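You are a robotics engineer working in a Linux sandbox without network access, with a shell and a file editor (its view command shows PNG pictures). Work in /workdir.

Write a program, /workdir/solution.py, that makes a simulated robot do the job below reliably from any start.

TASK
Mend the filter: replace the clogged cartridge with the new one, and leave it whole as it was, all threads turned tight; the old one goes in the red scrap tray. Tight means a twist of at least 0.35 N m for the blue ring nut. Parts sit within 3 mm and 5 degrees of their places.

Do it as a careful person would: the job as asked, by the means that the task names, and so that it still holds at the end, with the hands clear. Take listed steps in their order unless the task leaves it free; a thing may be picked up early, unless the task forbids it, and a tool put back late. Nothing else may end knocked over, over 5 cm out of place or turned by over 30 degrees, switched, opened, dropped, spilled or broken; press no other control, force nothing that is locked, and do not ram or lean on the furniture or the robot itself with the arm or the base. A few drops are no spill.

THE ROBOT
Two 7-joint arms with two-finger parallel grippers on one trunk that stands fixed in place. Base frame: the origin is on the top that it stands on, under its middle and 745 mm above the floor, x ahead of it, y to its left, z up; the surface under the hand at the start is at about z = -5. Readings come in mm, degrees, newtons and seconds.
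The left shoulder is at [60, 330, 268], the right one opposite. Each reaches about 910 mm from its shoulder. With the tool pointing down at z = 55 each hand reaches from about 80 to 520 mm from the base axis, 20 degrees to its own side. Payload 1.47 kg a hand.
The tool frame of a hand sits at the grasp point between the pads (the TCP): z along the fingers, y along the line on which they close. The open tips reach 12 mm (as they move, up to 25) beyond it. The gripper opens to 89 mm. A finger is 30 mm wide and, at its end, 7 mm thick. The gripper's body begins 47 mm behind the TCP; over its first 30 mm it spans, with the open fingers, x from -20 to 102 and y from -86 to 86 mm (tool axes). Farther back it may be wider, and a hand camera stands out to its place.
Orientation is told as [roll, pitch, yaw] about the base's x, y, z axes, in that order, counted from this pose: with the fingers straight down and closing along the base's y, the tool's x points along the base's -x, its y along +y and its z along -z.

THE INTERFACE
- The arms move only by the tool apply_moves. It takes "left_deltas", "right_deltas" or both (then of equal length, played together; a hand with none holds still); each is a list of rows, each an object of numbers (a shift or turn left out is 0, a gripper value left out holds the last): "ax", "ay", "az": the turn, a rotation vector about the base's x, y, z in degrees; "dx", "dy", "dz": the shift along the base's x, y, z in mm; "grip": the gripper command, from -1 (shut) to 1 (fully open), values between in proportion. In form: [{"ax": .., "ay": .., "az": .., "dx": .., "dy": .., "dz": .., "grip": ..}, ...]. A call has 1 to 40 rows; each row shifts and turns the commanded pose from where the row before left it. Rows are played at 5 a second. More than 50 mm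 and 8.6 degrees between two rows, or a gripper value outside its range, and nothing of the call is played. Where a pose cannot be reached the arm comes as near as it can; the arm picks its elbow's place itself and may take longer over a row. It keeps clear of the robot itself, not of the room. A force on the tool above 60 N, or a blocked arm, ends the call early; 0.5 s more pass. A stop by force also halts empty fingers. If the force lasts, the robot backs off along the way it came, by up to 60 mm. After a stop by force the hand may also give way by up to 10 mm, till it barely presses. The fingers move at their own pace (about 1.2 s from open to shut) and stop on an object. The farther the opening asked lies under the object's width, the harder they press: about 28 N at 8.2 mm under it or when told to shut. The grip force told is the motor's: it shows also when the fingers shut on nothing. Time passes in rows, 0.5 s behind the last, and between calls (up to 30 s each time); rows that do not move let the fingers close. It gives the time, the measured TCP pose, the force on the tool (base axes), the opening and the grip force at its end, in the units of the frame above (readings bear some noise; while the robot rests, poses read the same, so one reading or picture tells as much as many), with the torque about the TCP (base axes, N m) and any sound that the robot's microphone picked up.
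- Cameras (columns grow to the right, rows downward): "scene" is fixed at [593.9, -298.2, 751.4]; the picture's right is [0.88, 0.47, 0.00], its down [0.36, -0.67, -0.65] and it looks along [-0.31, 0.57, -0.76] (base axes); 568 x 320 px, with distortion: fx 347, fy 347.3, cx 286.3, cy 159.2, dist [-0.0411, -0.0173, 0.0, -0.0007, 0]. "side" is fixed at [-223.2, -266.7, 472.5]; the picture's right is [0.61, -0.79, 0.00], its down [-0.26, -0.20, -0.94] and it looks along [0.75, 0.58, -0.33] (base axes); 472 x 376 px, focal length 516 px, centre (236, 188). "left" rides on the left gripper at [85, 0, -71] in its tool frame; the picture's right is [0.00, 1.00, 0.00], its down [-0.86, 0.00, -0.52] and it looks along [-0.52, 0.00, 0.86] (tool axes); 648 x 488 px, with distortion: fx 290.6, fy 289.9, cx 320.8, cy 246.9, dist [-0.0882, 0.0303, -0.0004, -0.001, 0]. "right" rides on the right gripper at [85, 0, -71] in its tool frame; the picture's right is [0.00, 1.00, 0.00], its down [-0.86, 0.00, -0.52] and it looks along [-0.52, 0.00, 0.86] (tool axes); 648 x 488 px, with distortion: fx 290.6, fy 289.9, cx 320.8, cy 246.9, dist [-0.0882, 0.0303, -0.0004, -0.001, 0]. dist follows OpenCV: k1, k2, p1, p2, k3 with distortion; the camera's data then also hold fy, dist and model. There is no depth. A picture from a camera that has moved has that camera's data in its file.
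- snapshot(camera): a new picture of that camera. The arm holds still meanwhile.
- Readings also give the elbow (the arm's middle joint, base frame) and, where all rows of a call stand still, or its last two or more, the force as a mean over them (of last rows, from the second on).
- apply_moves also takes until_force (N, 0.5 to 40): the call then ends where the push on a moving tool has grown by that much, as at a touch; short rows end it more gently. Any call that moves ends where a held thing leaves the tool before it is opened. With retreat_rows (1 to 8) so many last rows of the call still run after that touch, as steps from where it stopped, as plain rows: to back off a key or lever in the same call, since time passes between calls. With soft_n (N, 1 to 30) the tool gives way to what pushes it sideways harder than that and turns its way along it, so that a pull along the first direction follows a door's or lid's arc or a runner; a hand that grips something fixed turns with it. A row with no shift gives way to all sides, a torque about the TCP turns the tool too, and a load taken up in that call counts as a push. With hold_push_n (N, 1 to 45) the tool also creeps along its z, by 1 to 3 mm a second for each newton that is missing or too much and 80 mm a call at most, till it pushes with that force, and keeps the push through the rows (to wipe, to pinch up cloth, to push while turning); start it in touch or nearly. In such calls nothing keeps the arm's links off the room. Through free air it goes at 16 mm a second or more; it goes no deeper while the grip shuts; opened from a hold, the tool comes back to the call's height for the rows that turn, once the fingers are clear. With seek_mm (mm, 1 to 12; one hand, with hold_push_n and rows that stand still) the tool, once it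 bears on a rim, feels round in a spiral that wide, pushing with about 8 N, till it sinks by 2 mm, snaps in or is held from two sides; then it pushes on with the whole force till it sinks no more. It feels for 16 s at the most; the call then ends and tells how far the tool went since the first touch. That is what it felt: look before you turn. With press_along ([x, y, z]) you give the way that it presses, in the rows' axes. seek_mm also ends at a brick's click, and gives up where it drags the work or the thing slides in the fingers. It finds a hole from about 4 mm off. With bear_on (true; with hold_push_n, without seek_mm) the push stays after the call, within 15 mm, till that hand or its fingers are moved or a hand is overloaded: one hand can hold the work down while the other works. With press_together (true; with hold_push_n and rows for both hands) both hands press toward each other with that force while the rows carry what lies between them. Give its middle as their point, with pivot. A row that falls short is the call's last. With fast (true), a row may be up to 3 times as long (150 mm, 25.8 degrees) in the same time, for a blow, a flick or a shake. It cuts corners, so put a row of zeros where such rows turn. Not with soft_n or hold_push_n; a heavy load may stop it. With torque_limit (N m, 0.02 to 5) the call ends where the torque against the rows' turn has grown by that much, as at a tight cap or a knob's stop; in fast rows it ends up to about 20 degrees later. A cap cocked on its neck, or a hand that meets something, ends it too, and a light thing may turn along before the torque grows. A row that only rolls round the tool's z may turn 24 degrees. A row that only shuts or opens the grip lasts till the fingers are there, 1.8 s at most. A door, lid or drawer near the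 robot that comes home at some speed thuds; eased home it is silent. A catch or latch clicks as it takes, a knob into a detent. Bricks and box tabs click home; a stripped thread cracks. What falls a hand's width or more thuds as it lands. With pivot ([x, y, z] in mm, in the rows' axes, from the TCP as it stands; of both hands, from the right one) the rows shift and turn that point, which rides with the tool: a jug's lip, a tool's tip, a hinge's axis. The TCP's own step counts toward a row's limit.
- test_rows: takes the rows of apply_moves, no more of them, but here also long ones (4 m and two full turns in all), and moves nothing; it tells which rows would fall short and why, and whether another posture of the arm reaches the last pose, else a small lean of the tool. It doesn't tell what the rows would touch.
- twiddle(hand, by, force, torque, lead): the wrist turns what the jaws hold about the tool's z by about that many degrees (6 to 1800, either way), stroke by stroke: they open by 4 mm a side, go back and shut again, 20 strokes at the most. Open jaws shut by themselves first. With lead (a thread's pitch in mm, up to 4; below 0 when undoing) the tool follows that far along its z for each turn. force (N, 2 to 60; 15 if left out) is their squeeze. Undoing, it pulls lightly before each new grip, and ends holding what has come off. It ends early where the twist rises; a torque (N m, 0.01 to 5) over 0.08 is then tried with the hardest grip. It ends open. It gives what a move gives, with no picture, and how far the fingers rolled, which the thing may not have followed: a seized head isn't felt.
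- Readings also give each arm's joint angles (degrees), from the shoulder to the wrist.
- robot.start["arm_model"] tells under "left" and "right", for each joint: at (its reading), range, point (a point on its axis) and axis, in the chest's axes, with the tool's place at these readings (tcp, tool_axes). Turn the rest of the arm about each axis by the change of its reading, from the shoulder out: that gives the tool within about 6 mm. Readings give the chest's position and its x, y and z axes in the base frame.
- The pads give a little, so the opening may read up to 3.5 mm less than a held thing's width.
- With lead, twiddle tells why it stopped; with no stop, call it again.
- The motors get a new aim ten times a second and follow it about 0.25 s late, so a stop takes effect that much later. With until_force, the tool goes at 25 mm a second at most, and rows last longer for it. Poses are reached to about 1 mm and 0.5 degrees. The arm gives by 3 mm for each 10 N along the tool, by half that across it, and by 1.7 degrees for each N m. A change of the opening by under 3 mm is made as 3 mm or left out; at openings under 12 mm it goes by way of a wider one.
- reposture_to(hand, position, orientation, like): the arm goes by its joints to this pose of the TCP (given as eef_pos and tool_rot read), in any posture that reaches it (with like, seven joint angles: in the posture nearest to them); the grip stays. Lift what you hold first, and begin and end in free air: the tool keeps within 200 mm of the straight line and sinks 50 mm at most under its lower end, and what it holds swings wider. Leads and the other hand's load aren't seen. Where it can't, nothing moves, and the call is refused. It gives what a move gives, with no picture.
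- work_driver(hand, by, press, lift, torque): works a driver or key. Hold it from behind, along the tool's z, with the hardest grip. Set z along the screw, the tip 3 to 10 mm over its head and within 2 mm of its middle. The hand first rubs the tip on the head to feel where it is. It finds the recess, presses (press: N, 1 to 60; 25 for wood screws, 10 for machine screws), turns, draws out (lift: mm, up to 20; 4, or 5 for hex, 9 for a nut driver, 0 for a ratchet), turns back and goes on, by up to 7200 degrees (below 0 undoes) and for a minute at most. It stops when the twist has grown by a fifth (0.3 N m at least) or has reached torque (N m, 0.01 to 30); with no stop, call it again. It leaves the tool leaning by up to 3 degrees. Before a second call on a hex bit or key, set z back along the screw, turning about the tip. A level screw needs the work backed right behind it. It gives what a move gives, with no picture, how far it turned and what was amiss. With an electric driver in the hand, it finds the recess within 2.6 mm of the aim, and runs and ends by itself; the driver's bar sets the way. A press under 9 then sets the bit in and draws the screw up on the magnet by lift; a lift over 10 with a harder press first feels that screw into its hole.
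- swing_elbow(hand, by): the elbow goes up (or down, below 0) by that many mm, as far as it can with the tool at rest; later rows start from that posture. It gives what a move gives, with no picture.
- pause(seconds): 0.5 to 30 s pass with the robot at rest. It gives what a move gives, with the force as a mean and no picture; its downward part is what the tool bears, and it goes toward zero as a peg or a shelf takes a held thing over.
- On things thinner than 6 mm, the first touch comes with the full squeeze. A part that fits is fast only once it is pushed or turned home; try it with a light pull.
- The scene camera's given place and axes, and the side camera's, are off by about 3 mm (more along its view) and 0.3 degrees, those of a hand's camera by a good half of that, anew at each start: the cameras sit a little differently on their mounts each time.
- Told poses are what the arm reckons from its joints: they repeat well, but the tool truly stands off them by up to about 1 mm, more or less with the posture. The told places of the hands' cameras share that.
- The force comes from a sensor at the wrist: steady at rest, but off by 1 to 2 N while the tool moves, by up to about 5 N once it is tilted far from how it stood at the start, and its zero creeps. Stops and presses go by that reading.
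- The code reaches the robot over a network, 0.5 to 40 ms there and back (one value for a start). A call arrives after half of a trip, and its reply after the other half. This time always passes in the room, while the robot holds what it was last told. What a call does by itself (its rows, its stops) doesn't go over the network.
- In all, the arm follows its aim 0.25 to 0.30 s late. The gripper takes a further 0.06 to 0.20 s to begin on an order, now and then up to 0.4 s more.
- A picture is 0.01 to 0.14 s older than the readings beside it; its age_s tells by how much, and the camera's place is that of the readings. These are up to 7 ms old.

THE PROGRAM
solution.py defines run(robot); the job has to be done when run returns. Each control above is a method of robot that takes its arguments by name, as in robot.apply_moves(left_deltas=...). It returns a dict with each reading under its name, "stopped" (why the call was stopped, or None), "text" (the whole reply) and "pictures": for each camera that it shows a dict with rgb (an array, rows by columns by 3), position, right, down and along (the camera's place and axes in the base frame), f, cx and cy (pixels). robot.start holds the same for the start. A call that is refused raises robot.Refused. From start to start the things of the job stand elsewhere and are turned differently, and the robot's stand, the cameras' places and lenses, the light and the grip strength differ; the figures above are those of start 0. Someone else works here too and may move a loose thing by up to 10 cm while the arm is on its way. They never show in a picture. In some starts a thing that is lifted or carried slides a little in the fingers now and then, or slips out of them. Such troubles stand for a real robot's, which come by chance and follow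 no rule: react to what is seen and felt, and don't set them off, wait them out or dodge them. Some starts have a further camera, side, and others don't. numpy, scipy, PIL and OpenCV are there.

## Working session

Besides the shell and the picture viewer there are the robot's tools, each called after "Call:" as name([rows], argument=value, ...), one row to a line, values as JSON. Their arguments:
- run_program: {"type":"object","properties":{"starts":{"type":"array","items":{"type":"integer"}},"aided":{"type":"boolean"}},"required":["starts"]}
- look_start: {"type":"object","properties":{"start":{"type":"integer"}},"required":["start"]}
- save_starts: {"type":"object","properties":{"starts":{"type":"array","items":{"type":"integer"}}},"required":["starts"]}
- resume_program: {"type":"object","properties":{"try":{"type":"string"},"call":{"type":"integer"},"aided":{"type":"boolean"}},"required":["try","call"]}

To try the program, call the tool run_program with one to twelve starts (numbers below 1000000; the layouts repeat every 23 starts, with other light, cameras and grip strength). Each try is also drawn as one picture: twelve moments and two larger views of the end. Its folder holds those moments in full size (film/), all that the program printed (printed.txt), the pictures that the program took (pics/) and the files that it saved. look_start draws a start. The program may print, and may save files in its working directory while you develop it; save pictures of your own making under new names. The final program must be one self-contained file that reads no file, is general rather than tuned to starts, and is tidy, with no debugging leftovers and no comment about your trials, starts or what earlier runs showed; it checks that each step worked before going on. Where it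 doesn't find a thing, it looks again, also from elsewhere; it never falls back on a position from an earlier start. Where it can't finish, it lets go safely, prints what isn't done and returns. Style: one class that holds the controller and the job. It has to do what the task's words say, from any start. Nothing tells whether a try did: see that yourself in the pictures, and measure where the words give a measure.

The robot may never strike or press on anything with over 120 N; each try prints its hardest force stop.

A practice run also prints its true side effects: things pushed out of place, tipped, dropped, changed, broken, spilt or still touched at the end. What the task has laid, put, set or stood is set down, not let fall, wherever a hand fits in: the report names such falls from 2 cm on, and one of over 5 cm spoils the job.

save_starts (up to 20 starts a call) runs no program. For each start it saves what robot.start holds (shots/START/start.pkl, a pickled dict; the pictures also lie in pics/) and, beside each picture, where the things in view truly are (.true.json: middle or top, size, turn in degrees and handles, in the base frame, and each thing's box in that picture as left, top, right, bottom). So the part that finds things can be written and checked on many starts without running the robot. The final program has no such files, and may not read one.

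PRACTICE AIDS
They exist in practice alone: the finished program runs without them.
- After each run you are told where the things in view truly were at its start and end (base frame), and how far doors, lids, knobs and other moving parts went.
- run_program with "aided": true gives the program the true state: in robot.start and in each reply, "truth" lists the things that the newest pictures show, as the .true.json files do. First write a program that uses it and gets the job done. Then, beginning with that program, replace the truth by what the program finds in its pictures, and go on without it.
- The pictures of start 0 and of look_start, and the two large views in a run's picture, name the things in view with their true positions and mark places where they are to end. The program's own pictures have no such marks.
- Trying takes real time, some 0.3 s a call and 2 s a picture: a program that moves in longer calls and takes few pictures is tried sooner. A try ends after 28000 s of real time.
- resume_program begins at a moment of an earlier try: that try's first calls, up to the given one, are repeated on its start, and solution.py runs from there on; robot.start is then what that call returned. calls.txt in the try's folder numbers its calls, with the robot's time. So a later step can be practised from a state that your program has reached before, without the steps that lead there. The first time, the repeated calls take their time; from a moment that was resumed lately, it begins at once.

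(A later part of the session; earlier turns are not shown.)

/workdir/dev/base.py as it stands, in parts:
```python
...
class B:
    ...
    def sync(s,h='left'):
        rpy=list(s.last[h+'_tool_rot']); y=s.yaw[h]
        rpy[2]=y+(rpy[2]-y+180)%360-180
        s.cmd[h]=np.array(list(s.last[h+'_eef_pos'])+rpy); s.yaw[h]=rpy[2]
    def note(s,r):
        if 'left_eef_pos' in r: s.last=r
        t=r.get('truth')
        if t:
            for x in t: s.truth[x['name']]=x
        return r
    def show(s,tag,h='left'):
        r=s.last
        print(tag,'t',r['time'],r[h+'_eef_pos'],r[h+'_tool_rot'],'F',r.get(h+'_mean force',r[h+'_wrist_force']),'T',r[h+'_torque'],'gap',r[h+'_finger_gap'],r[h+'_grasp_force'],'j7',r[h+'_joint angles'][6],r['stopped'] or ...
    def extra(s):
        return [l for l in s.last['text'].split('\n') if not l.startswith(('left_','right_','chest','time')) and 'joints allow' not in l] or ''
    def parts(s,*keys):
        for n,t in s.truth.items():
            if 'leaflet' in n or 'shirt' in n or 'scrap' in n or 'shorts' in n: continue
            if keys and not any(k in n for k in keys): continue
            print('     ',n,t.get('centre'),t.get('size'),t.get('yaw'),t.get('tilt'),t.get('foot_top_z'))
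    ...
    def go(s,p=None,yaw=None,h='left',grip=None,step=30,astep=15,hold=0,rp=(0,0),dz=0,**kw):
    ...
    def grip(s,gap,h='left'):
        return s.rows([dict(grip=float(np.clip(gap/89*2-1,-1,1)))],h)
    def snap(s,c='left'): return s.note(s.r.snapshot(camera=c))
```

Call:
run_program(starts=[0], aided=true)

```text
start 0: the program ran to its end; ended at 67 s after 42 calls; force stops 0; side effects: lime filter was pushed out of place; filter nut is still touched; picture: runs/005_start0/film.png
truly, at the start (base frame, mm): new cartridge middle [411.0, -5.0, 54.0], turned -106.0 degrees; white filter dome middle [436.0, 144.0, 133.0], turned -105.0 degrees; blue ring nut middle [436.0, 144.0, 114.0], turned -105.0 degrees; clogged cartridge middle [436.0, 144.0, 84.0], turned -105.0 degrees; filter scrap top [429.0, 340.0, -1.0], turned -98.0 degrees; spares tray middle [411.0, -5.0, 3.0], turned -106.0 degrees; limescale filter leaflet middle [617.0, 66.0, 127.0], turned -103.0 degrees; limescale filter middle [436.0, 144.0, 54.0], turned -105.0 degrees; red scrap tray middle [429.0, 340.0, 10.0], turned -98.0 degrees; yellow t-shirt middle [537.0, -233.0, 30.0], its own corners (two of the hem, then the upper outer ends) [[461.0, -209.0, -4.0], [539.0, -210.0, -4.0], [529.0, -333.0, -4.0], [497.0, -148.0, -2.0]], the middle of its top edge [613.0, -308.0, -4.0], 17% lying open
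truly, at the end (base frame, mm): new cartridge middle [411.0, -5.0, 54.0], turned -106.0 degrees; white filter dome middle [433.0, 142.0, 183.0], turned -105.0 degrees; blue ring nut middle [433.0, 142.0, 170.0], turned 135.0 degrees; clogged cartridge middle [433.0, 142.0, 134.0], turned -105.0 degrees; filter scrap top [429.0, 340.0, -1.0], turned -98.0 degrees; limescale filter middle [433.0, 142.0, 104.0], turned -105.0 degrees; limescale filter leaflet middle [617.0, 66.0, 127.0], turned -103.0 degrees; spares tray middle [411.0, -5.0, 3.0], turned -106.0 degrees; red scrap tray middle [429.0, 340.0, 10.0], turned -98.0 degrees; yellow t-shirt middle [537.0, -233.0, 30.0], its own corners (two of the hem, then the upper outer ends) [[461.0, -209.0, -4.0], [539.0, -210.0, -4.0], [529.0, -333.0, -4.0], [497.0, -148.0, -2.0]], the middle of its top edge [613.0, -308.0, -4.0], 17% lying open
438.3, 141.2, 123.8] [0.1, 0.0, -120.0] F [0.3, -0.1, -0.6] T [-0.04, -0.05, -0.02] gap 51.9 27.5 j7 86.6 stopped in row 2 (left hand): the force on the tool changed by as much as was asked; the commanded pose now lies on the row's line, as far along as the tool got cmd [438.3, 141.2, 123.8, 0.1, 0.0, 240.0] ["stopped in row 2 (left hand): the force on the tool changed by as much as was asked; the commanded pose now lies on the row's line, as far along as the tool got"]
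      blue ring nut [440.0, 145.0, 118.0] [54.0, 54.0, 21.0] -105.0 0 [108.0, 129.0]
back t 49.9 [436.5, 141.2, 123.6] [0.1, 0.0, -120.4] F [3.5, -6.6, -3.7] T [0.0, -0.2, -0.06] gap 51.9 26.7 j7 86.3  cmd [436.0, 144.0, 124.0, 0.0, 0.0, 240.0] 
grip t 56.3 [435.6, 144.8, 124.0] [-0.1, -0.2, -0.1] F [-0.22, 0.36, -0.23] T [-0.03, -0.04, 0.0] gap 51.9 27.0 j7 -153.7  cmd [436.0, 144.0, 124.0, 0.0, 0.0, 0.0] 
turn t 58.0 [436.7, 142.5, 124.4] [-0.4, -0.1, 60.1] F [3.35, -4.65, -0.39] T [0.08, 0.03, -0.06] gap 51.9 27.1 j7 -93.2  cmd [436.0, 144.0, 124.4, 0.0, 0.0, 60.0] 
turn t 59.8 [436.8, 142.4, 125.1] [-0.5, 0.3, 120.3] F [4.17, -5.4, -0.3] T [-0.17, -0.05, -0.04] gap 51.9 27.5 j7 -32.8  cmd [436.0, 144.0, 124.8, 0.0, 0.0, 120.0] 
turn t 61.5 [437.6, 146.6, 125.1] [-0.1, 0.1, -179.5] F [4.11, 3.15, -0.55] T [-0.15, -0.12, -0.03] gap 51.9 28.0 j7 26.6  cmd [436.0, 144.0, 125.3, 0.0, 0.0, 180.0] 
turn t 63.3 [434.6, 148.6, 125.5] [0.0, 0.1, -119.5] F [-3.39, 7.92, 2.58] T [-0.06, -0.17, -0.03] gap 51.9 27.4 j7 86.5  cmd [436.0, 144.0, 125.7, 0.0, 0.0, 240.0] 
pull t 64.8 [433.7, 147.8, 125.3] [-0.3, 0.1, -119.4] F [-1.2, 5.1, -3.9] T [-0.08, -0.17, 0.04] gap 51.9 27.3 j7 86.9  cmd [436.0, 144.0, 130.7, 0.0, 0.0, 240.0] 
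      blue ring nut [432.0, 145.0, 120.0] [54.0, 54.0, 21.0] 135.0 0 [109.0, 130.0]
lifted t 67.1 [435.4, 144.5, 175.6] [-0.3, 0.1, -120.0] F [-0.3, -0.2, -15.9] T [0.07, -0.06, -0.01] gap 51.9 27.7 j7 86.7  cmd [436.0, 144.0, 175.7, 0.0, 0.0, 240.0] 
      new cartridge [411.0, -5.0, 54.0] [35.0, 35.0, 110.0] -106.0 0 [-1.0, 109.0]
      white filter dome [433.0, 142.0, 183.0] [44.0, 44.0, 32.0] -105.0 0 [167.0, 199.0]
      blue ring nut [433.0, 142.0, 170.0] [54.0, 54.0, 21.0] 135.0 0 [159.0, 180.0]
      clogged cartridge [433.0, 142.0, 134.0] [35.0, 35.0, 110.0] -105.0 0 [79.0, 189.0]
      spares tray [411.0, -5.0, 3.0] [110.0, 110.0, 16.0] -106.0 0 [-5.0, 11.0]
      limescale filter [433.0, 142.0, 104.0] [150.0, 110.0, 118.0] -105.0 0 [45.0, 163.0]
132.21453475952148
```

```bash
cd /workdir; cat runs/005*/printed.txt | cut -c1-250
```

```text
above t 5.0 [435.4, 144.2, 213.6] [0.1, -0.1, -0.1] F [-0.1, -0.2, -0.2] T [0.03, -0.02, 0.0] gap 88.7 0.0 j7 -143.6  cmd [436.0, 144.0, 214.0, 0.0, 0.0, 0.0] 
at t 7.3 [435.6, 143.7, 119.3] [0.0, -0.1, -0.1] F [0.2, -0.31, -0.44] T [0.05, 0.01, 0.0] gap 88.7 0.0 j7 -153.2  cmd [436.0, 144.0, 119.0, 0.0, 0.0, 0.0] 
grip t 9.4 [435.8, 144.4, 119.1] [0.1, -0.1, 0.0] F [0.08, 0.2, -0.01] T [0.04, -0.01, 0.0] gap 51.9 27.1 j7 -153.1  cmd [436.0, 144.0, 119.0, 0.0, 0.0, 0.0] 
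turn t 11.2 [435.8, 143.8, 119.7] [-0.1, 0.0, 60.2] F [0.39, -0.34, -0.08] T [0.03, 0.01, 0.04] gap 51.9 27.4 j7 -93.1  cmd [436.0, 144.0, 119.4, 0.0, 0.0, 60.0] 
turn t 12.9 [436.4, 144.0, 120.0] [-0.1, 0.2, 120.1] F [4.39, -1.21, -0.23] T [0.06, 0.06, -0.05] gap 51.9 27.4 j7 -33.3  cmd [436.0, 144.0, 119.8, 0.0, 0.0, 120.0] 
turn t 14.7 [437.1, 144.4, 120.2] [0.1, 0.2, -179.9] F [2.98, 1.03, -0.67] T [0.0, 0.04, -0.04] gap 51.9 27.5 j7 26.7  cmd [436.0, 144.0, 120.3, 0.0, 0.0, 180.0] 
turn t 16.4 [436.6, 145.1, 120.8] [0.3, 0.1, -119.8] F [4.57, 1.46, -1.22] T [0.02, 0.01, -0.04] gap 51.9 27.5 j7 87.0  cmd [436.0, 144.0, 120.7, 0.0, 0.0, 240.0] 
pull t 17.8 [436.6, 145.1, 120.8] [0.2, 0.1, -119.6] F [3.3, 0.6, -1.2] T [0.05, 0.02, -0.04] gap 51.9 27.6 j7 87.2 stopped in row 4 (left hand): the force on the tool changed by as much as was asked; the commanded pose now lies on the row's line, as
      blue ring nut [436.0, 144.0, 116.0] [54.0, 54.0, 21.0] 136.0 0 [105.0, 126.0]
back t 18.6 [436.6, 145.1, 120.8] [0.1, 0.0, -119.6] F [2.3, 3.7, 0.3] T [0.1, -0.14, 0.0] gap 51.9 28.1 j7 87.0  cmd [436.0, 144.0, 120.7, 0.0, 0.0, 240.4] 
grip t 24.8 [435.5, 144.4, 120.3] [-0.1, 0.0, -0.2] F [0.24, 2.22, 0.22] T [0.13, -0.01, -0.02] gap 51.9 27.5 j7 -153.6  cmd [436.0, 144.0, 120.7, 0.0, 0.0, 0.0] 
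turn t 26.6 [435.9, 143.9, 120.4] [-0.3, 0.0, 59.5] F [1.59, 1.89, -0.25] T [0.05, -0.03, -0.04] gap 51.9 27.4 j7 -93.8  cmd [436.0, 144.0, 121.1, 0.0, 0.0, 60.0] 
turn t 28.3 [436.6, 143.5, 121.1] [-0.3, 0.1, 119.6] F [5.15, 1.63, -0.34] T [-0.04, -0.02, -0.04] gap 51.9 27.0 j7 -33.5  cmd [436.0, 144.0, 121.5, 0.0, 0.0, 120.0] 
turn t 30.1 [436.7, 144.9, 121.5] [-0.1, 0.1, 179.8] F [4.06, 3.48, -0.39] T [-0.01, -0.02, -0.04] gap 51.9 27.4 j7 26.4  cmd [436.0, 144.0, 121.9, 0.0, 0.0, 180.0] 
turn t 31.8 [436.3, 146.0, 121.6] [0.1, 0.0, -120.3] F [2.57, 5.87, -0.4] T [-0.03, -0.06, -0.05] gap 51.9 27.2 j7 86.2  cmd [436.0, 144.0, 122.3, 0.0, 0.0, 240.0] 
pull t 33.5 [433.2, 145.1, 121.7] [0.0, 0.0, -120.4] F [-4.1, 3.1, 0.7] T [-0.09, -0.05, 0.03] gap 51.9 27.3 j7 86.5 stopped in row 5 (left hand): the force on the tool changed by as much as was asked; the commanded pose now lies on the row's line, a
      blue ring nut [432.0, 144.0, 117.0] [54.0, 54.0, 21.0] 15.0 0 [107.0, 128.0]
back t 34.3 [435.8, 144.8, 122.4] [-0.7, -0.2, -120.3] F [-5.6, 9.2, 2.1] T [0.01, 0.1, -0.06] gap 51.9 27.2 j7 85.8  cmd [436.0, 144.0, 122.3, 0.0, 0.0, 239.6] 
grip t 41.3 [438.5, 144.5, 122.3] [0.0, -0.2, 0.3] F [0.68, 3.79, 0.18] T [-0.01, -0.01, -0.05] gap 51.9 27.4 j7 -153.3  cmd [436.0, 144.0, 122.3, 0.0, 0.0, 0.0] 
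turn t 43.0 [435.7, 147.0, 122.9] [0.2, -0.1, 60.4] F [-6.2, 11.12, 4.49] T [0.06, 0.09, -0.09] gap 51.9 27.0 j7 -93.3  cmd [436.0, 144.0, 122.8, 0.0, 0.0, 60.0] 
turn t 44.8 [436.2, 147.3, 123.3] [-0.2, -0.3, 120.5] F [-5.06, 11.81, 4.61] T [0.04, -0.03, 0.01] gap 51.9 27.9 j7 -33.0  cmd [436.0, 144.0, 123.2, 0.0, 0.0, 120.0] 
turn t 46.5 [436.7, 144.7, 123.4] [-0.1, -0.2, -179.8] F [-4.82, 6.12, 2.68] T [-0.03, -0.11, 0.0] gap 51.9 27.3 j7 26.5  cmd [436.0, 144.0, 123.6, 0.0, 0.0, 180.0] 
turn t 48.3 [438.3, 141.1, 123.8] [0.1, 0.1, -120.0] F [0.69, -0.61, -1.13] T [-0.21, -0.2, 0.04] gap 51.9 27.2 j7 86.7  cmd [436.0, 144.0, 124.0, 0.0, 0.0, 240.0] 
pull t 49.2 [438.3, 141.2, 123.8] [0.1, 0.0, -120.0] F [0.3, -0.1, -0.6] T [-0.04, -0.05, -0.02] gap 51.9 27.5 j7 86.6 stopped in row 2 (left hand): the force on the tool changed by as much as was asked; the commanded pose now lies on the row's line,
      blue ring nut [440.0, 145.0, 118.0] [54.0, 54.0, 21.0] -105.0 0 [108.0, 129.0]
back t 49.9 [436.5, 141.2, 123.6] [0.1, 0.0, -120.4] F [3.5, -6.6, -3.7] T [0.0, -0.2, -0.06] gap 51.9 26.7 j7 86.3  cmd [436.0, 144.0, 124.0, 0.0, 0.0, 240.0] 
grip t 56.3 [435.6, 144.8, 124.0] [-0.1, -0.2, -0.1] F [-0.22, 0.36, -0.23] T [-0.03, -0.04, 0.0] gap 51.9 27.0 j7 -153.7  cmd [436.0, 144.0, 124.0, 0.0, 0.0, 0.0] 
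turn t 58.0 [436.7, 142.5, 124.4] [-0.4, -0.1, 60.1] F [3.35, -4.65, -0.39] T [0.08, 0.03, -0.06] gap 51.9 27.1 j7 -93.2  cmd [436.0, 144.0, 124.4, 0.0, 0.0, 60.0] 
turn t 59.8 [436.8, 142.4, 125.1] [-0.5, 0.3, 120.3] F [4.17, -5.4, -0.3] T [-0.17, -0.05, -0.04] gap 51.9 27.5 j7 -32.8  cmd [436.0, 144.0, 124.8, 0.0, 0.0, 120.0] 
turn t 61.5 [437.6, 146.6, 125.1] [-0.1, 0.1, -179.5] F [4.11, 3.15, -0.55] T [-0.15, -0.12, -0.03] gap 51.9 28.0 j7 26.6  cmd [436.0, 144.0, 125.3, 0.0, 0.0, 180.0] 
turn t 63.3 [434.6, 148.6, 125.5] [0.0, 0.1, -119.5] F [-3.39, 7.92, 2.58] T [-0.06, -0.17, -0.03] gap 51.9 27.4 j7 86.5  cmd [436.0, 144.0, 125.7, 0.0, 0.0, 240.0] 
pull t 64.8 [433.7, 147.8, 125.3] [-0.3, 0.1, -119.4] F [-1.2, 5.1, -3.9] T [-0.08, -0.17, 0.04] gap 51.9 27.3 j7 86.9  cmd [436.0, 144.0, 130.7, 0.0, 0.0, 240.0] 
      blue ring nut [432.0, 145.0, 120.0] [54.0, 54.0, 21.0] 135.0 0 [109.0, 130.0]
lifted t 67.1 [435.4, 144.5, 175.6] [-0.3, 0.1, -120.0] F [-0.3, -0.2, -15.9] T [0.07, -0.06, -0.01] gap 51.9 27.7 j7 86.7  cmd [436.0, 144.0, 175.7, 0.0, 0.0, 240.0] 
      new cartridge [411.0, -5.0, 54.0] [35.0, 35.0, 110.0] -106.0 0 [-1.0, 109.0]
      white filter dome [433.0, 142.0, 183.0] [44.0, 44.0, 32.0] -105.0 0 [167.0, 199.0]
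      blue ring nut [433.0, 142.0, 170.0] [54.0, 54.0, 21.0] 135.0 0 [159.0, 180.0]
      clogged cartridge [433.0, 142.0, 134.0] [35.0, 35.0, 110.0] -105.0 0 [79.0, 189.0]
      spares tray [411.0, -5.0, 3.0] [110.0, 110.0, 16.0] -106.0 0 [-5.0, 11.0]
      limescale filter [433.0, 142.0, 104.0] [150.0, 110.0, 118.0] -105.0 0 [45.0, 163.0]
132.21453475952148
```

```bash
cd /workdir && python3 - <<'E'
s=open('dev/base.py').read()
s=s.replace("r['stopped'] or '', 'cmd'","'cmd'").replace("return [l for l in","return [l[:150] for l in")
open('dev/base.py','w').write(s)
E
cat > dev/e3.py <<'E'
def run(robot):
    t0=time.time()
    b=B(robot)
    N=np.array(b.truth['blue ring nut']['centre'])
    b.go([330,-300,380],h='right')
    d=np.degrees(np.arctan2(N[1]-330,N[0]-60)); Y=d+50
    b.go(N+[0,0,130],Y); b.show('above')
    b.go(N+[0,0,5],Y,step=15,hold=2); b.show('at')
    b.grip(0); b.show('grip')
    if abs(N[0]-436)<1:
        P=N+[0,0,5]
        for dd in ([0,0,1],[0,0,2],[0,0,2],[0,0,3],[0,0,0],[0,0,-2],[0,0,-4],[0,0,-4],[0,0,0],[1,0,0],[1,0,0],[-1,0,0],[0,0,0]):
            b.go(P+dd,hold=2); b.show(str(dd))
    for k in range(2):
        r=b.note(robot.twiddle(hand='left',by=-1800,force=28,lead=-2)); b.sync(); b.show('twiddle'); print(time.time()-t0)
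        b.snap(); b.parts('nut','filter')
        if r['left_grasp_force']>5: break
    b.go(dz=5,step=1,hold=3,until_force=5); b.show('pull')
    b.go(dz=45,step=10,hold=3,until_force=8); b.show('lifted'); b.snap(); b.parts()
    print(time.time()-t0)
E
cat dev/base.py dev/e3.py > solution.py
```

```text
(no output)
```

Call:
run_program(starts=[0,14,21], aided=true)

```text
start 0: the program ran to its end; ended at 125 s after 24 calls; force stops 0; side effects: filter nut is still touched; picture: runs/006_start0/film.png
truly, at the start (base frame, mm): new cartridge middle [411.0, -5.0, 54.0], turned -106.0 degrees; white filter dome middle [436.0, 144.0, 133.0], turned -105.0 degrees; blue ring nut middle [436.0, 144.0, 114.0], turned -105.0 degrees; clogged cartridge middle [436.0, 144.0, 84.0], turned -105.0 degrees; filter scrap top [429.0, 340.0, -1.0], turned -98.0 degrees; spares tray middle [411.0, -5.0, 3.0], turned -106.0 degrees; limescale filter leaflet middle [617.0, 66.0, 127.0], turned -103.0 degrees; limescale filter middle [436.0, 144.0, 54.0], turned -105.0 degrees; red scrap tray middle [429.0, 340.0, 10.0], turned -98.0 degrees; yellow t-shirt middle [537.0, -233.0, 30.0], its own corners (two of the hem, then the upper outer ends) [[461.0, -209.0, -4.0], [539.0, -210.0, -4.0], [529.0, -333.0, -4.0], [497.0, -148.0, -2.0]], the middle of its top edge [613.0, -308.0, -4.0], 17% lying open
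truly, at the end (base frame, mm): new cartridge middle [411.0, -5.0, 54.0], turned -106.0 degrees; black seal disc middle [436.0, 144.0, 122.0], turned -104.0 degrees; white filter dome middle [436.0, 145.0, 133.0], turned -104.0 degrees; blue ring nut middle [435.0, 145.0, 175.0], turned -10.0 degrees; clogged cartridge middle [436.0, 144.0, 84.0], turned -104.0 degrees; filter scrap top [429.0, 340.0, -1.0], turned -98.0 degrees; limescale filter middle [436.0, 144.0, 54.0], turned -104.0 degrees; limescale filter leaflet middle [617.0, 66.0, 127.0], turned -103.0 degrees; spares tray middle [411.0, -5.0, 3.0], turned -106.0 degrees; red scrap tray middle [429.0, 340.0, 10.0], turned -98.0 degrees; yellow t-shirt middle [537.0, -233.0, 30.0], its own corners (two of the hem, then the upper outer ends) [[461.0, -209.0, -4.0], [539.0, -210.0, -4.0], [529.0, -333.0, -4.0], [497.0, -148.0, -2.0]], the middle of its top edge [613.0, -308.0, -4.0], 17% lying open
0, 0.0, 23.7] 
[1, 0, 0] t 22.9 [436.2, 144.1, 118.7] [0.1, 0.3, 23.8] F [-3.49, 4.08, -0.36] T [0.04, -0.01, 0.01] gap 53.1 27.7 j7 -130.1 cmd [437.0, 144.0, 119.0, 0.0, 0.0, 23.7] 
[-1, 0, 0] t 24.0 [436.1, 144.1, 118.7] [0.0, 0.2, 23.8] F [-0.02, 2.8, -0.59] T [0.09, 0.05, 0.0] gap 53.1 27.3 j7 -130.0 cmd [435.0, 144.0, 119.0, 0.0, 0.0, 23.7] 
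[0, 0, 0] t 25.1 [436.1, 144.1, 118.7] [0.0, 0.2, 23.8] F [-1.65, 2.32, -0.36] T [0.07, 0.02, 0.03] gap 53.1 27.6 j7 -130.1 cmd [436.0, 144.0, 119.0, 0.0, 0.0, 23.7] 
twiddle t 88.0 [436.4, 144.8, 124.3] [0.4, -0.5, -55.3] F [-0.36, 0.06, -0.57] T [-0.05, -0.08, 0.0] gap 66.1 0.0 j7 151.1 cmd [436.4, 144.8, 124.3, 0.4, -0.5, -55.3] ['fingers rolled: -821.0', 'strokes: 6']
162.4722363948822
      white filter dome [436.0, 144.0, 133.0] [44.0, 44.0, 32.0] -104.0 0 [117.0, 149.0]
      blue ring nut [436.0, 144.0, 119.0] [54.0, 54.0, 21.0] -10.0 0 [109.0, 129.0]
      limescale filter [436.0, 144.0, 54.0] [150.0, 110.0, 118.0] -104.0 0 [-5.0, 113.0]
twiddle t 119.9 [436.4, 144.9, 130.8] [0.0, 0.1, -55.3] F [-0.1, 0.3, -0.8] T [-0.04, -0.02, -0.01] gap 51.9 27.8 j7 150.9 cmd [436.4, 144.9, 130.8, 0.0, 0.1, -55.3] ['fingers rolled: -360.0', 'strokes: 3', 'stopped: it has come off its thread and is still held']
215.26117944717407
      white filter dome [436.0, 144.0, 133.0] [44.0, 44.0, 32.0] -104.0 0 [117.0, 149.0]
      blue ring nut [436.0, 145.0, 126.0] [54.0, 54.0, 21.0] -10.0 1 [115.0, 137.0]
      limescale filter [436.0, 144.0, 54.0] [150.0, 110.0, 118.0] -104.0 0 [-5.0, 113.0]
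pull t 122.0 [436.7, 144.6, 135.9] [0.0, 0.1, -55.3] F [-0.24, -0.05, -0.66] T [0.01, 0.03, -0.01] gap 51.9 27.6 j7 150.8 cmd [436.4, 144.9, 135.8, 0.0, 0.0, -55.3] 
lifted t 125.0 [436.3, 145.0, 180.5] [0.0, 0.2, -55.3] F [-0.16, -0.12, -0.65] T [0.04, -0.03, 0.0] gap 51.9 27.6 j7 150.6 cmd [436.4, 144.9, 180.8, 0.0, 0.0, -55.3] 
      new cartridge [411.0, -5.0, 54.0] [35.0, 35.0, 110.0] -106.0 0 [-1.0, 109.0]
      white filter dome [436.0, 145.0, 133.0] [44.0, 44.0, 32.0] -104.0 0 [117.0, 149.0]
      blue ring nut [435.0, 145.0, 175.0] [54.0, 54.0, 21.0] -10.0 1 [164.0, 186.0]
      clogged cartridge [436.0, 144.0, 84.0] [35.0, 35.0, 110.0] -104.0 0 [29.0, 139.0]
      spares tray [411.0, -5.0, 3.0] [110.0, 110.0, 16.0] -106.0 0 [-5.0, 11.0]
      limescale filter [436.0, 144.0, 54.0] [150.0, 110.0, 118.0] -104.0 0 [-5.0, 113.0]
      black seal disc [436.0, 144.0, 122.0] [44.0, 44.0, 18.0] -104.0 0 [113.0, 131.0]
224.4388666152954

start 14: the program ran to its end; ended at 149 s after 11 calls; force stops 0; side effects: none; picture: runs/006_start14/film.png
truly, at the start (base frame, mm): new cartridge middle [280.0, 47.0, 46.0], turned -121.0 degrees; white filter dome middle [434.0, 124.0, 119.0], turned -148.0 degrees; blue ring nut middle [434.0, 124.0, 102.0], turned -148.0 degrees; clogged cartridge middle [434.0, 124.0, 74.0], turned -148.0 degrees; filter scrap top [537.0, 282.0, -4.0], turned -136.0 degrees; limescale filter leaflet middle [548.0, -27.0, 124.0], turned -149.0 degrees; limescale filter middle [434.0, 124.0, 46.0], turned -148.0 degrees; spares tray middle [280.0, 47.0, -1.0], turned -121.0 degrees; yellow t-shirt middle [249.0, -221.0, 27.0], its own corners (two of the hem, then the upper outer ends) [[210.0, -150.0, -7.0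], [265.0, -205.0, -7.0], [174.0, -287.0, -7.0], [278.0, -131.0, -6.0]], the middle of its top edge [253.0, -327.0, -7.0], 17% lying open; red scrap tray middle [537.0, 282.0, 7.0], turned -136.0 degrees
truly, at the end (base frame, mm): new cartridge middle [280.0, 47.0, 46.0], turned -121.0 degrees; white filter dome middle [435.0, 123.0, 119.0], turned -169.0 degrees; blue ring nut middle [434.0, 123.0, 102.0], turned -147.0 degrees; clogged cartridge middle [435.0, 123.0, 74.0], turned -142.0 degrees; filter scrap top [537.0, 282.0, -4.0], turned -136.0 degrees; limescale filter middle [434.0, 123.0, 46.0], turned -147.0 degrees; limescale filter leaflet middle [548.0, -27.0, 124.0], turned -149.0 degrees; spares tray middle [280.0, 47.0, -1.0], turned -121.0 degrees; red scrap tray middle [537.0, 282.0, 7.0], turned -136.0 degrees; yellow t-shirt middle [249.0, -221.0, 27.0], its own corners (two of the hem, then the upper outer ends) [[210.0, -150.0, -7.0], [265.0, -205.0, -7.0], [174.0, -287.0, -7.0], [278.0, -131.0, -6.0]], the middle of its top edge [253.0, -327.0, -7.0], 17% lying open
above t 5.1 [433.9, 124.0, 231.7] [0.3, -0.1, 21.2] F [0.4, 0.0, -0.2] T [0.02, 0.06, 0.0] gap 88.7 0.0 j7 175.4 cmd [434.0, 124.0, 232.0, 0.0, 0.0, 21.2] 
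at t 7.0 [433.6, 126.5, 142.6] [-0.1, 0.2, 20.6] F [-0.1, 0.1, 0.1] T [0.0, -0.02, 0.0] gap 88.7 0.0 j7 175.2 cmd [434.0, 124.0, 107.0, 0.0, 0.0, 21.2] ['left hand out of reach, approached as far as the arm can: row 7 (row 7: joint 2, 7 at its end (1 is at the shoulder); short by 8.0 mm and 1.0 degrees)']
grip t 8.8 [433.7, 125.4, 142.7] [-0.3, 0.2, 20.5] F [0.59, -1.07, 0.11] T [-0.07, -0.03, -0.02] gap 29.6 27.5 j7 175.3 cmd [434.0, 124.0, 107.0, 0.0, 0.0, 21.2] 
twiddle t 78.2 [434.6, 124.2, 146.0] [-0.8, -0.1, -6.5] F [0.02, -0.12, -0.04] T [0.02, -0.03, -0.01] gap 45.2 0.0 j7 161.0 cmd [434.6, 124.2, 146.0, -0.8, -0.1, -6.5] ['fingers rolled: -700.0', 'strokes: 5']
136.12799191474915
      white filter dome [435.0, 124.0, 119.0] [40.0, 40.0, 30.0] -168.0 0 [104.0, 134.0]
      blue ring nut [434.0, 124.0, 102.0] [50.0, 50.0, 19.0] -148.0 0 [92.0, 112.0]
      limescale filter [434.0, 124.0, 46.0] [139.0, 102.0, 109.0] -148.0 0 [-8.0, 101.0]
twiddle t 144.0 [434.6, 122.7, 148.7] [0.1, -0.5, -5.9] F [-0.05, 0.01, -0.26] T [0.02, -0.04, -0.01] gap 44.9 0.1 j7 175.7 cmd [434.6, 122.7, 148.7, 0.1, -0.5, -5.9] ['fingers rolled: -720.0', 'strokes: 5']
265.5102188587189
      white filter dome [435.0, 123.0, 119.0] [40.0, 40.0, 30.0] -169.0 0 [104.0, 134.0]
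      blue ring nut [434.0, 123.0, 102.0] [50.0, 50.0, 19.0] -147.0 0 [92.0, 112.0]
      limescale filter [434.0, 123.0, 46.0] [139.0, 102.0, 109.0] -147.0 0 [-8.0, 101.0]
pull t 146.2 [434.7, 122.8, 153.9] [0.1, 0.0, -5.9] F [-0.32, 0.01, -0.11] T [0.03, -0.08, -0.01] gap 44.9 0.0 j7 169.9 cmd [434.6, 122.7, 153.7, 0.0, 0.0, -5.9] 
lifted t 149.1 [434.2, 123.0, 198.6] [0.1, 0.0, -5.9] F [-0.19, 0.0, -0.3] T [0.0, -0.01, -0.01] gap 44.9 0.1 j7 169.4 cmd [434.6, 122.7, 198.7, 0.0, 0.0, -5.9] 
      new cartridge [280.0, 47.0, 46.0] [32.0, 32.0, 102.0] -121.0 0 [-5.0, 97.0]
      white filter dome [435.0, 123.0, 119.0] [40.0, 40.0, 30.0] -169.0 0 [104.0, 134.0]
      blue ring nut [434.0, 123.0, 102.0] [50.0, 50.0, 19.0] -147.0 0 [92.0, 112.0]
      clogged cartridge [435.0, 123.0, 74.0] [32.0, 32.0, 102.0] -142.0 0 [23.0, 125.0]
      limescale filter [434.0, 123.0, 46.0] [139.0, 102.0, 109.0] -147.0 0 [-8.0, 101.0]
      spares tray [280.0, 47.0, -1.0] [102.0, 102.0, 15.0] -121.0 0 [-8.0, 6.0]
270.67606925964355

start 21: the program ran to its end; ended at 95 s after 11 calls; force stops 0; side effects: filter nut is still touched; picture: runs/006_start21/film.png
truly, at the start (base frame, mm): new cartridge middle [280.0, 10.0, 63.0], turned -135.0 degrees; white filter dome middle [431.0, 104.0, 148.0], turned -146.0 degrees; blue ring nut middle [431.0, 104.0, 128.0], turned -146.0 degrees; clogged cartridge middle [431.0, 104.0, 95.0], turned -146.0 degrees; filter scrap top [571.0, 274.0, 3.0], turned -160.0 degrees; limescale filter leaflet middle [558.0, -35.0, 132.0], turned -144.0 degrees; spares tray middle [280.0, 10.0, 8.0], turned -135.0 degrees; limescale filter middle [431.0, 104.0, 63.0], turned -146.0 degrees; red scrap tray middle [571.0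, 274.0, 14.0], turned -160.0 degrees; yellow t-shirt middle [260.0, -248.0, 34.0], its own corners (two of the hem, then the upper outer ends) [[218.0, -179.0, 1.0], [276.0, -231.0, 0.0], [188.0, -317.0, 0.0], [286.0, -157.0, 2.0]], the middle of its top edge [268.0, -353.0, 0.0], 17% lying open
truly, at the end (base frame, mm): new cartridge middle [280.0, 10.0, 63.0], turned -135.0 degrees; black seal disc middle [424.0, 111.0, 136.0], turned -138.0 degrees; white filter dome middle [425.0, 112.0, 148.0], turned -138.0 degrees; blue ring nut middle [424.0, 112.0, 190.0], turned -175.0 degrees; clogged cartridge middle [424.0, 111.0, 95.0], turned -138.0 degrees; filter scrap top [571.0, 274.0, 3.0], turned -160.0 degrees; limescale filter middle [424.0, 111.0, 63.0], turned -138.0 degrees; limescale filter leaflet middle [558.0, -35.0, 132.0], turned -144.0 degrees; spares tray middle [280.0, 10.0, 8.0], turned -135.0 degrees; red scrap tray middle [571.0, 274.0, 14.0], turned -160.0 degrees; yellow t-shirt middle [260.0, -248.0, 34.0], its own corners (two of the hem, then the upper outer ends) [[218.0, -179.0, 1.0], [276.0, -231.0, 0.0], [188.0, -317.0, 0.0], [286.0, -157.0, 2.0]], the middle of its top edge [268.0, -353.0, 0.0], 17% lying open
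above t 5.3 [430.9, 104.1, 257.6] [0.4, 0.1, 18.8] F [0.2, 0.4, 0.4] T [-0.06, 0.04, -0.02] gap 88.8 0.1 j7 -113.9 cmd [431.0, 104.0, 258.0, 0.0, 0.0, 18.7] 
at t 8.1 [430.2, 104.0, 132.7] [0.1, 0.0, 18.7] F [0.33, -0.08, -0.13] T [0.02, 0.0, -0.01] gap 88.8 0.1 j7 -118.2 cmd [431.0, 104.0, 133.0, 0.0, 0.0, 18.7] 
grip t 10.1 [430.4, 103.5, 132.9] [0.1, 0.0, 18.8] F [0.03, -0.33, 0.37] T [0.02, 0.0, 0.01] gap 56.2 27.3 j7 -118.1 cmd [431.0, 104.0, 133.0, 0.0, 0.0, 18.7] 
twiddle t 72.0 [424.8, 112.3, 138.3] [0.0, -0.1, -59.5] F [0.18, 0.04, -0.14] T [0.02, 0.0, 0.0] gap 70.3 0.0 j7 111.7 cmd [424.8, 112.3, 138.3, 0.0, -0.1, -59.5] ['fingers rolled: -821.0', 'strokes: 6']
138.18100476264954
      white filter dome [425.0, 112.0, 148.0] [47.0, 47.0, 35.0] -138.0 0 [130.0, 165.0]
      blue ring nut [424.0, 111.0, 133.0] [58.0, 58.0, 23.0] -45.0 0 [122.0, 144.0]
      limescale filter [424.0, 111.0, 63.0] [162.0, 119.0, 127.0] -138.0 0 [-1.0, 126.0]
twiddle t 90.2 [424.0, 111.4, 144.5] [-0.5, -0.3, -9.7] F [-0.2, 0.0, -0.2] T [0.01, -0.03, -0.01] gap 55.9 26.9 j7 157.7 cmd [424.0, 111.4, 144.5, -0.5, -0.3, -9.7] ['fingers rolled: -230.0', 'strokes: 2', 'stopped: it has come off its thread and is still held']
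169.02433896064758
      white filter dome [425.0, 112.0, 148.0] [47.0, 47.0, 35.0] -138.0 0 [130.0, 165.0]
      blue ring nut [424.0, 112.0, 139.0] [58.0, 58.0, 23.0] -175.0 0 [128.0, 151.0]
      limescale filter [424.0, 111.0, 63.0] [162.0, 119.0, 127.0] -138.0 0 [-1.0, 126.0]
pull t 92.4 [424.2, 111.2, 150.1] [-0.1, -0.1, -9.6] F [0.0, -0.08, -0.1] T [0.02, 0.01, -0.01] gap 55.9 27.8 j7 158.2 cmd [424.0, 111.4, 149.5, 0.0, 0.0, -9.7] 
lifted t 95.3 [424.1, 111.5, 195.2] [-0.1, -0.1, -9.6] F [-0.01, -0.11, -0.21] T [0.04, 0.0, -0.01] gap 55.9 27.5 j7 159.8 cmd [424.0, 111.4, 194.5, 0.0, 0.0, -9.7] 
      new cartridge [280.0, 10.0, 63.0] [38.0, 38.0, 119.0] -135.0 0 [3.0, 122.0]
      white filter dome [425.0, 112.0, 148.0] [47.0, 47.0, 35.0] -138.0 0 [130.0, 165.0]
      blue ring nut [424.0, 112.0, 190.0] [58.0, 58.0, 23.0] -175.0 1 [178.0, 201.0]
      clogged cartridge [424.0, 111.0, 95.0] [38.0, 38.0, 119.0] -138.0 0 [36.0, 154.0]
      spares tray [280.0, 10.0, 8.0] [119.0, 119.0, 17.0] -135.0 0 [-1.0, 16.0]
      limescale filter [424.0, 111.0, 63.0] [162.0, 119.0, 127.0] -138.0 0 [-1.0, 126.0]
      black seal disc [424.0, 111.0, 136.0] [47.0, 47.0, 19.0] -138.0 0 [126.0, 146.0]
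177.0881860256195
```

```bash
cd /workdir; for d in runs/00[678]*; do echo $d; cat $d/printed.txt | cut -c1-420 | head -18; done
```

```text
runs/006_start0
above t 4.7 [436.6, 143.9, 243.7] [0.1, 0.2, 24.0] F [0.6, 0.1, -0.1] T [-0.02, 0.09, 0.0] gap 88.7 0.0 j7 -121.7 cmd [436.0, 144.0, 244.0, 0.0, 0.0, 23.7] 
at t 7.4 [436.3, 143.7, 118.6] [0.0, 0.2, 23.8] F [0.14, -0.32, -0.42] T [0.02, 0.03, 0.0] gap 88.7 0.1 j7 -130.1 cmd [436.0, 144.0, 119.0, 0.0, 0.0, 23.7] 
grip t 9.5 [436.1, 144.2, 118.7] [0.1, 0.2, 23.8] F [-0.08, 0.01, -0.03] T [0.03, -0.01, 0.01] gap 53.1 27.6 j7 -130.1 cmd [436.0, 144.0, 119.0, 0.0, 0.0, 23.7] 
[0, 0, 1] t 11.4 [436.1, 144.2, 118.7] [0.1, 0.2, 23.8] F [0.91, -0.5, -0.56] T [0.01, -0.01, -0.01] gap 53.1 27.3 j7 -130.0 cmd [436.0, 144.0, 120.0, 0.0, 0.0, 23.7] 
[0, 0, 2] t 12.6 [436.1, 144.2, 118.7] [0.1, 0.2, 23.8] F [2.11, -0.54, -6.61] T [0.0, -0.02, 0.01] gap 53.1 26.7 j7 -130.0 cmd [436.0, 144.0, 121.0, 0.0, 0.0, 23.7] 
[0, 0, 2] t 13.7 [436.1, 144.2, 118.7] [0.1, 0.2, 23.8] F [1.83, -0.92, -6.93] T [0.02, -0.01, 0.01] gap 53.1 26.8 j7 -130.0 cmd [436.0, 144.0, 121.0, 0.0, 0.0, 23.7] 
[0, 0, 3] t 14.9 [436.1, 144.1, 118.7] [0.1, 0.2, 23.8] F [0.89, 0.89, -8.84] T [0.02, -0.04, 0.01] gap 53.1 27.5 j7 -130.0 cmd [436.0, 144.0, 122.0, 0.0, 0.0, 23.7] 
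[0, 0, 0] t 16.0 [436.1, 144.1, 118.7] [0.0, 0.2, 23.8] F [-1.85, 2.3, -0.33] T [0.03, 0.02, 0.02] gap 53.1 27.3 j7 -130.1 cmd [436.0, 144.0, 119.0, 0.0, 0.0, 23.7] 
[0, 0, -2] t 17.1 [436.1, 144.1, 118.7] [0.0, 0.3, 23.8] F [-4.32, 3.58, -0.31] T [0.08, 0.06, 0.02] gap 53.1 27.9 j7 -130.1 cmd [436.0, 144.0, 117.0, 0.0, 0.0, 23.7] 
[0, 0, -4] t 18.3 [436.1, 144.1, 118.7] [0.0, 0.3, 23.8] F [-6.89, 4.96, 4.27] T [0.12, 0.06, 0.02] gap 53.1 27.3 j7 -130.1 cmd [436.0, 144.0, 115.0, 0.0, 0.0, 23.7] 
[0, 0, -4] t 19.4 [436.1, 144.1, 118.7] [0.0, 0.3, 23.8] F [-6.83, 4.91, 4.21] T [0.14, 0.09, 0.02] gap 53.1 27.5 j7 -130.1 cmd [436.0, 144.0, 115.0, 0.0, 0.0, 23.7] 
[0, 0, 0] t 20.6 [436.1, 144.1, 118.7] [0.0, 0.2, 23.8] F [-2.07, 2.19, -0.37] T [0.06, -0.01, 0.03] gap 53.1 26.7 j7 -130.1 cmd [436.0, 144.0, 119.0, 0.0, 0.0, 23.7] 
[1, 0, 0] t 21.7 [436.2, 144.1, 118.7] [0.1, 0.3, 23.8] F [-3.5, 4.06, -0.37] T [0.06, -0.02, 0.01] gap 53.1 26.9 j7 -130.1 cmd [437.0, 144.0, 119.0, 0.0, 0.0, 23.7] 
[1, 0, 0] t 22.9 [436.2, 144.1, 118.7] [0.1, 0.3, 23.8] F [-3.49, 4.08, -0.36] T [0.04, -0.01, 0.01] gap 53.1 27.7 j7 -130.1 cmd [437.0, 144.0, 119.0, 0.0, 0.0, 23.7] 
[-1, 0, 0] t 24.0 [436.1, 144.1, 118.7] [0.0, 0.2, 23.8] F [-0.02, 2.8, -0.59] T [0.09, 0.05, 0.0] gap 53.1 27.3 j7 -130.0 cmd [435.0, 144.0, 119.0, 0.0, 0.0, 23.7] 
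[0, 0, 0] t 25.1 [436.1, 144.1, 118.7] [0.0, 0.2, 23.8] F [-1.65, 2.32, -0.36] T [0.07, 0.02, 0.03] gap 53.1 27.6 j7 -130.1 cmd [436.0, 144.0, 119.0, 0.0, 0.0, 23.7] 
twiddle t 88.0 [436.4, 144.8, 124.3] [0.4, -0.5, -55.3] F [-0.36, 0.06, -0.57] T [-0.05, -0.08, 0.0] gap 66.1 0.0 j7 151.1 cmd [436.4, 144.8, 124.3, 0.4, -0.5, -55.3] ['fingers rolled: -821.0', 'strokes: 6']
162.4722363948822
runs/006_start14
above t 5.1 [433.9, 124.0, 231.7] [0.3, -0.1, 21.2] F [0.4, 0.0, -0.2] T [0.02, 0.06, 0.0] gap 88.7 0.0 j7 175.4 cmd [434.0, 124.0, 232.0, 0.0, 0.0, 21.2] 
at t 7.0 [433.6, 126.5, 142.6] [-0.1, 0.2, 20.6] F [-0.1, 0.1, 0.1] T [0.0, -0.02, 0.0] gap 88.7 0.0 j7 175.2 cmd [434.0, 124.0, 107.0, 0.0, 0.0, 21.2] ['left hand out of reach, approached as far as the arm can: row 7 (row 7: joint 2, 7 at its end (1 is at the shoulder); short by 8.0 mm and 1.0 degrees)']
grip t 8.8 [433.7, 125.4, 142.7] [-0.3, 0.2, 20.5] F [0.59, -1.07, 0.11] T [-0.07, -0.03, -0.02] gap 29.6 27.5 j7 175.3 cmd [434.0, 124.0, 107.0, 0.0, 0.0, 21.2] 
twiddle t 78.2 [434.6, 124.2, 146.0] [-0.8, -0.1, -6.5] F [0.02, -0.12, -0.04] T [0.02, -0.03, -0.01] gap 45.2 0.0 j7 161.0 cmd [434.6, 124.2, 146.0, -0.8, -0.1, -6.5] ['fingers rolled: -700.0', 'strokes: 5']
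136.12799191474915
      white filter dome [435.0, 124.0, 119.0] [40.0, 40.0, 30.0] -168.0 0 [104.0, 134.0]
      blue ring nut [434.0, 124.0, 102.0] [50.0, 50.0, 19.0] -148.0 0 [92.0, 112.0]
      limescale filter [434.0, 124.0, 46.0] [139.0, 102.0, 109.0] -148.0 0 [-8.0, 101.0]
twiddle t 144.0 [434.6, 122.7, 148.7] [0.1, -0.5, -5.9] F [-0.05, 0.01, -0.26] T [0.02, -0.04, -0.01] gap 44.9 0.1 j7 175.7 cmd [434.6, 122.7, 148.7, 0.1, -0.5, -5.9] ['fingers rolled: -720.0', 'strokes: 5']
265.5102188587189
      white filter dome [435.0, 123.0, 119.0] [40.0, 40.0, 30.0] -169.0 0 [104.0, 134.0]
      blue ring nut [434.0, 123.0, 102.0] [50.0, 50.0, 19.0] -147.0 0 [92.0, 112.0]
      limescale filter [434.0, 123.0, 46.0] [139.0, 102.0, 109.0] -147.0 0 [-8.0, 101.0]
pull t 146.2 [434.7, 122.8, 153.9] [0.1, 0.0, -5.9] F [-0.32, 0.01, -0.11] T [0.03, -0.08, -0.01] gap 44.9 0.0 j7 169.9 cmd [434.6, 122.7, 153.7, 0.0, 0.0, -5.9] 
lifted t 149.1 [434.2, 123.0, 198.6] [0.1, 0.0, -5.9] F [-0.19, 0.0, -0.3] T [0.0, -0.01, -0.01] gap 44.9 0.1 j7 169.4 cmd [434.6, 122.7, 198.7, 0.0, 0.0, -5.9] 
      new cartridge [280.0, 47.0, 46.0] [32.0, 32.0, 102.0] -121.0 0 [-5.0, 97.0]
      white filter dome [435.0, 123.0, 119.0] [40.0, 40.0, 30.0] -169.0 0 [104.0, 134.0]
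      blue ring nut [434.0, 123.0, 102.0] [50.0, 50.0, 19.0] -147.0 0 [92.0, 112.0]
runs/006_start21
above t 5.3 [430.9, 104.1, 257.6] [0.4, 0.1, 18.8] F [0.2, 0.4, 0.4] T [-0.06, 0.04, -0.02] gap 88.8 0.1 j7 -113.9 cmd [431.0, 104.0, 258.0, 0.0, 0.0, 18.7] 
at t 8.1 [430.2, 104.0, 132.7] [0.1, 0.0, 18.7] F [0.33, -0.08, -0.13] T [0.02, 0.0, -0.01] gap 88.8 0.1 j7 -118.2 cmd [431.0, 104.0, 133.0, 0.0, 0.0, 18.7] 
grip t 10.1 [430.4, 103.5, 132.9] [0.1, 0.0, 18.8] F [0.03, -0.33, 0.37] T [0.02, 0.0, 0.01] gap 56.2 27.3 j7 -118.1 cmd [431.0, 104.0, 133.0, 0.0, 0.0, 18.7] 
twiddle t 72.0 [424.8, 112.3, 138.3] [0.0, -0.1, -59.5] F [0.18, 0.04, -0.14] T [0.02, 0.0, 0.0] gap 70.3 0.0 j7 111.7 cmd [424.8, 112.3, 138.3, 0.0, -0.1, -59.5] ['fingers rolled: -821.0', 'strokes: 6']
138.18100476264954
      white filter dome [425.0, 112.0, 148.0] [47.0, 47.0, 35.0] -138.0 0 [130.0, 165.0]
      blue ring nut [424.0, 111.0, 133.0] [58.0, 58.0, 23.0] -45.0 0 [122.0, 144.0]
      limescale filter [424.0, 111.0, 63.0] [162.0, 119.0, 127.0] -138.0 0 [-1.0, 126.0]
twiddle t 90.2 [424.0, 111.4, 144.5] [-0.5, -0.3, -9.7] F [-0.2, 0.0, -0.2] T [0.01, -0.03, -0.01] gap 55.9 26.9 j7 157.7 cmd [424.0, 111.4, 144.5, -0.5, -0.3, -9.7] ['fingers rolled: -230.0', 'strokes: 2', 'stopped: it has come off its thread and is still held']
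169.02433896064758
      white filter dome [425.0, 112.0, 148.0] [47.0, 47.0, 35.0] -138.0 0 [130.0, 165.0]
      blue ring nut [424.0, 112.0, 139.0] [58.0, 58.0, 23.0] -175.0 0 [128.0, 151.0]
      limescale filter [424.0, 111.0, 63.0] [162.0, 119.0, 127.0] -138.0 0 [-1.0, 126.0]
pull t 92.4 [424.2, 111.2, 150.1] [-0.1, -0.1, -9.6] F [0.0, -0.08, -0.1] T [0.02, 0.01, -0.01] gap 55.9 27.8 j7 158.2 cmd [424.0, 111.4, 149.5, 0.0, 0.0, -9.7] 
lifted t 95.3 [424.1, 111.5, 195.2] [-0.1, -0.1, -9.6] F [-0.01, -0.11, -0.21] T [0.04, 0.0, -0.01] gap 55.9 27.5 j7 159.8 cmd [424.0, 111.4, 194.5, 0.0, 0.0, -9.7] 
      new cartridge [280.0, 10.0, 63.0] [38.0, 38.0, 119.0] -135.0 0 [3.0, 122.0]
      white filter dome [425.0, 112.0, 148.0] [47.0, 47.0, 35.0] -138.0 0 [130.0, 165.0]
      blue ring nut [424.0, 112.0, 190.0] [58.0, 58.0, 23.0] -175.0 1 [178.0, 201.0]
```

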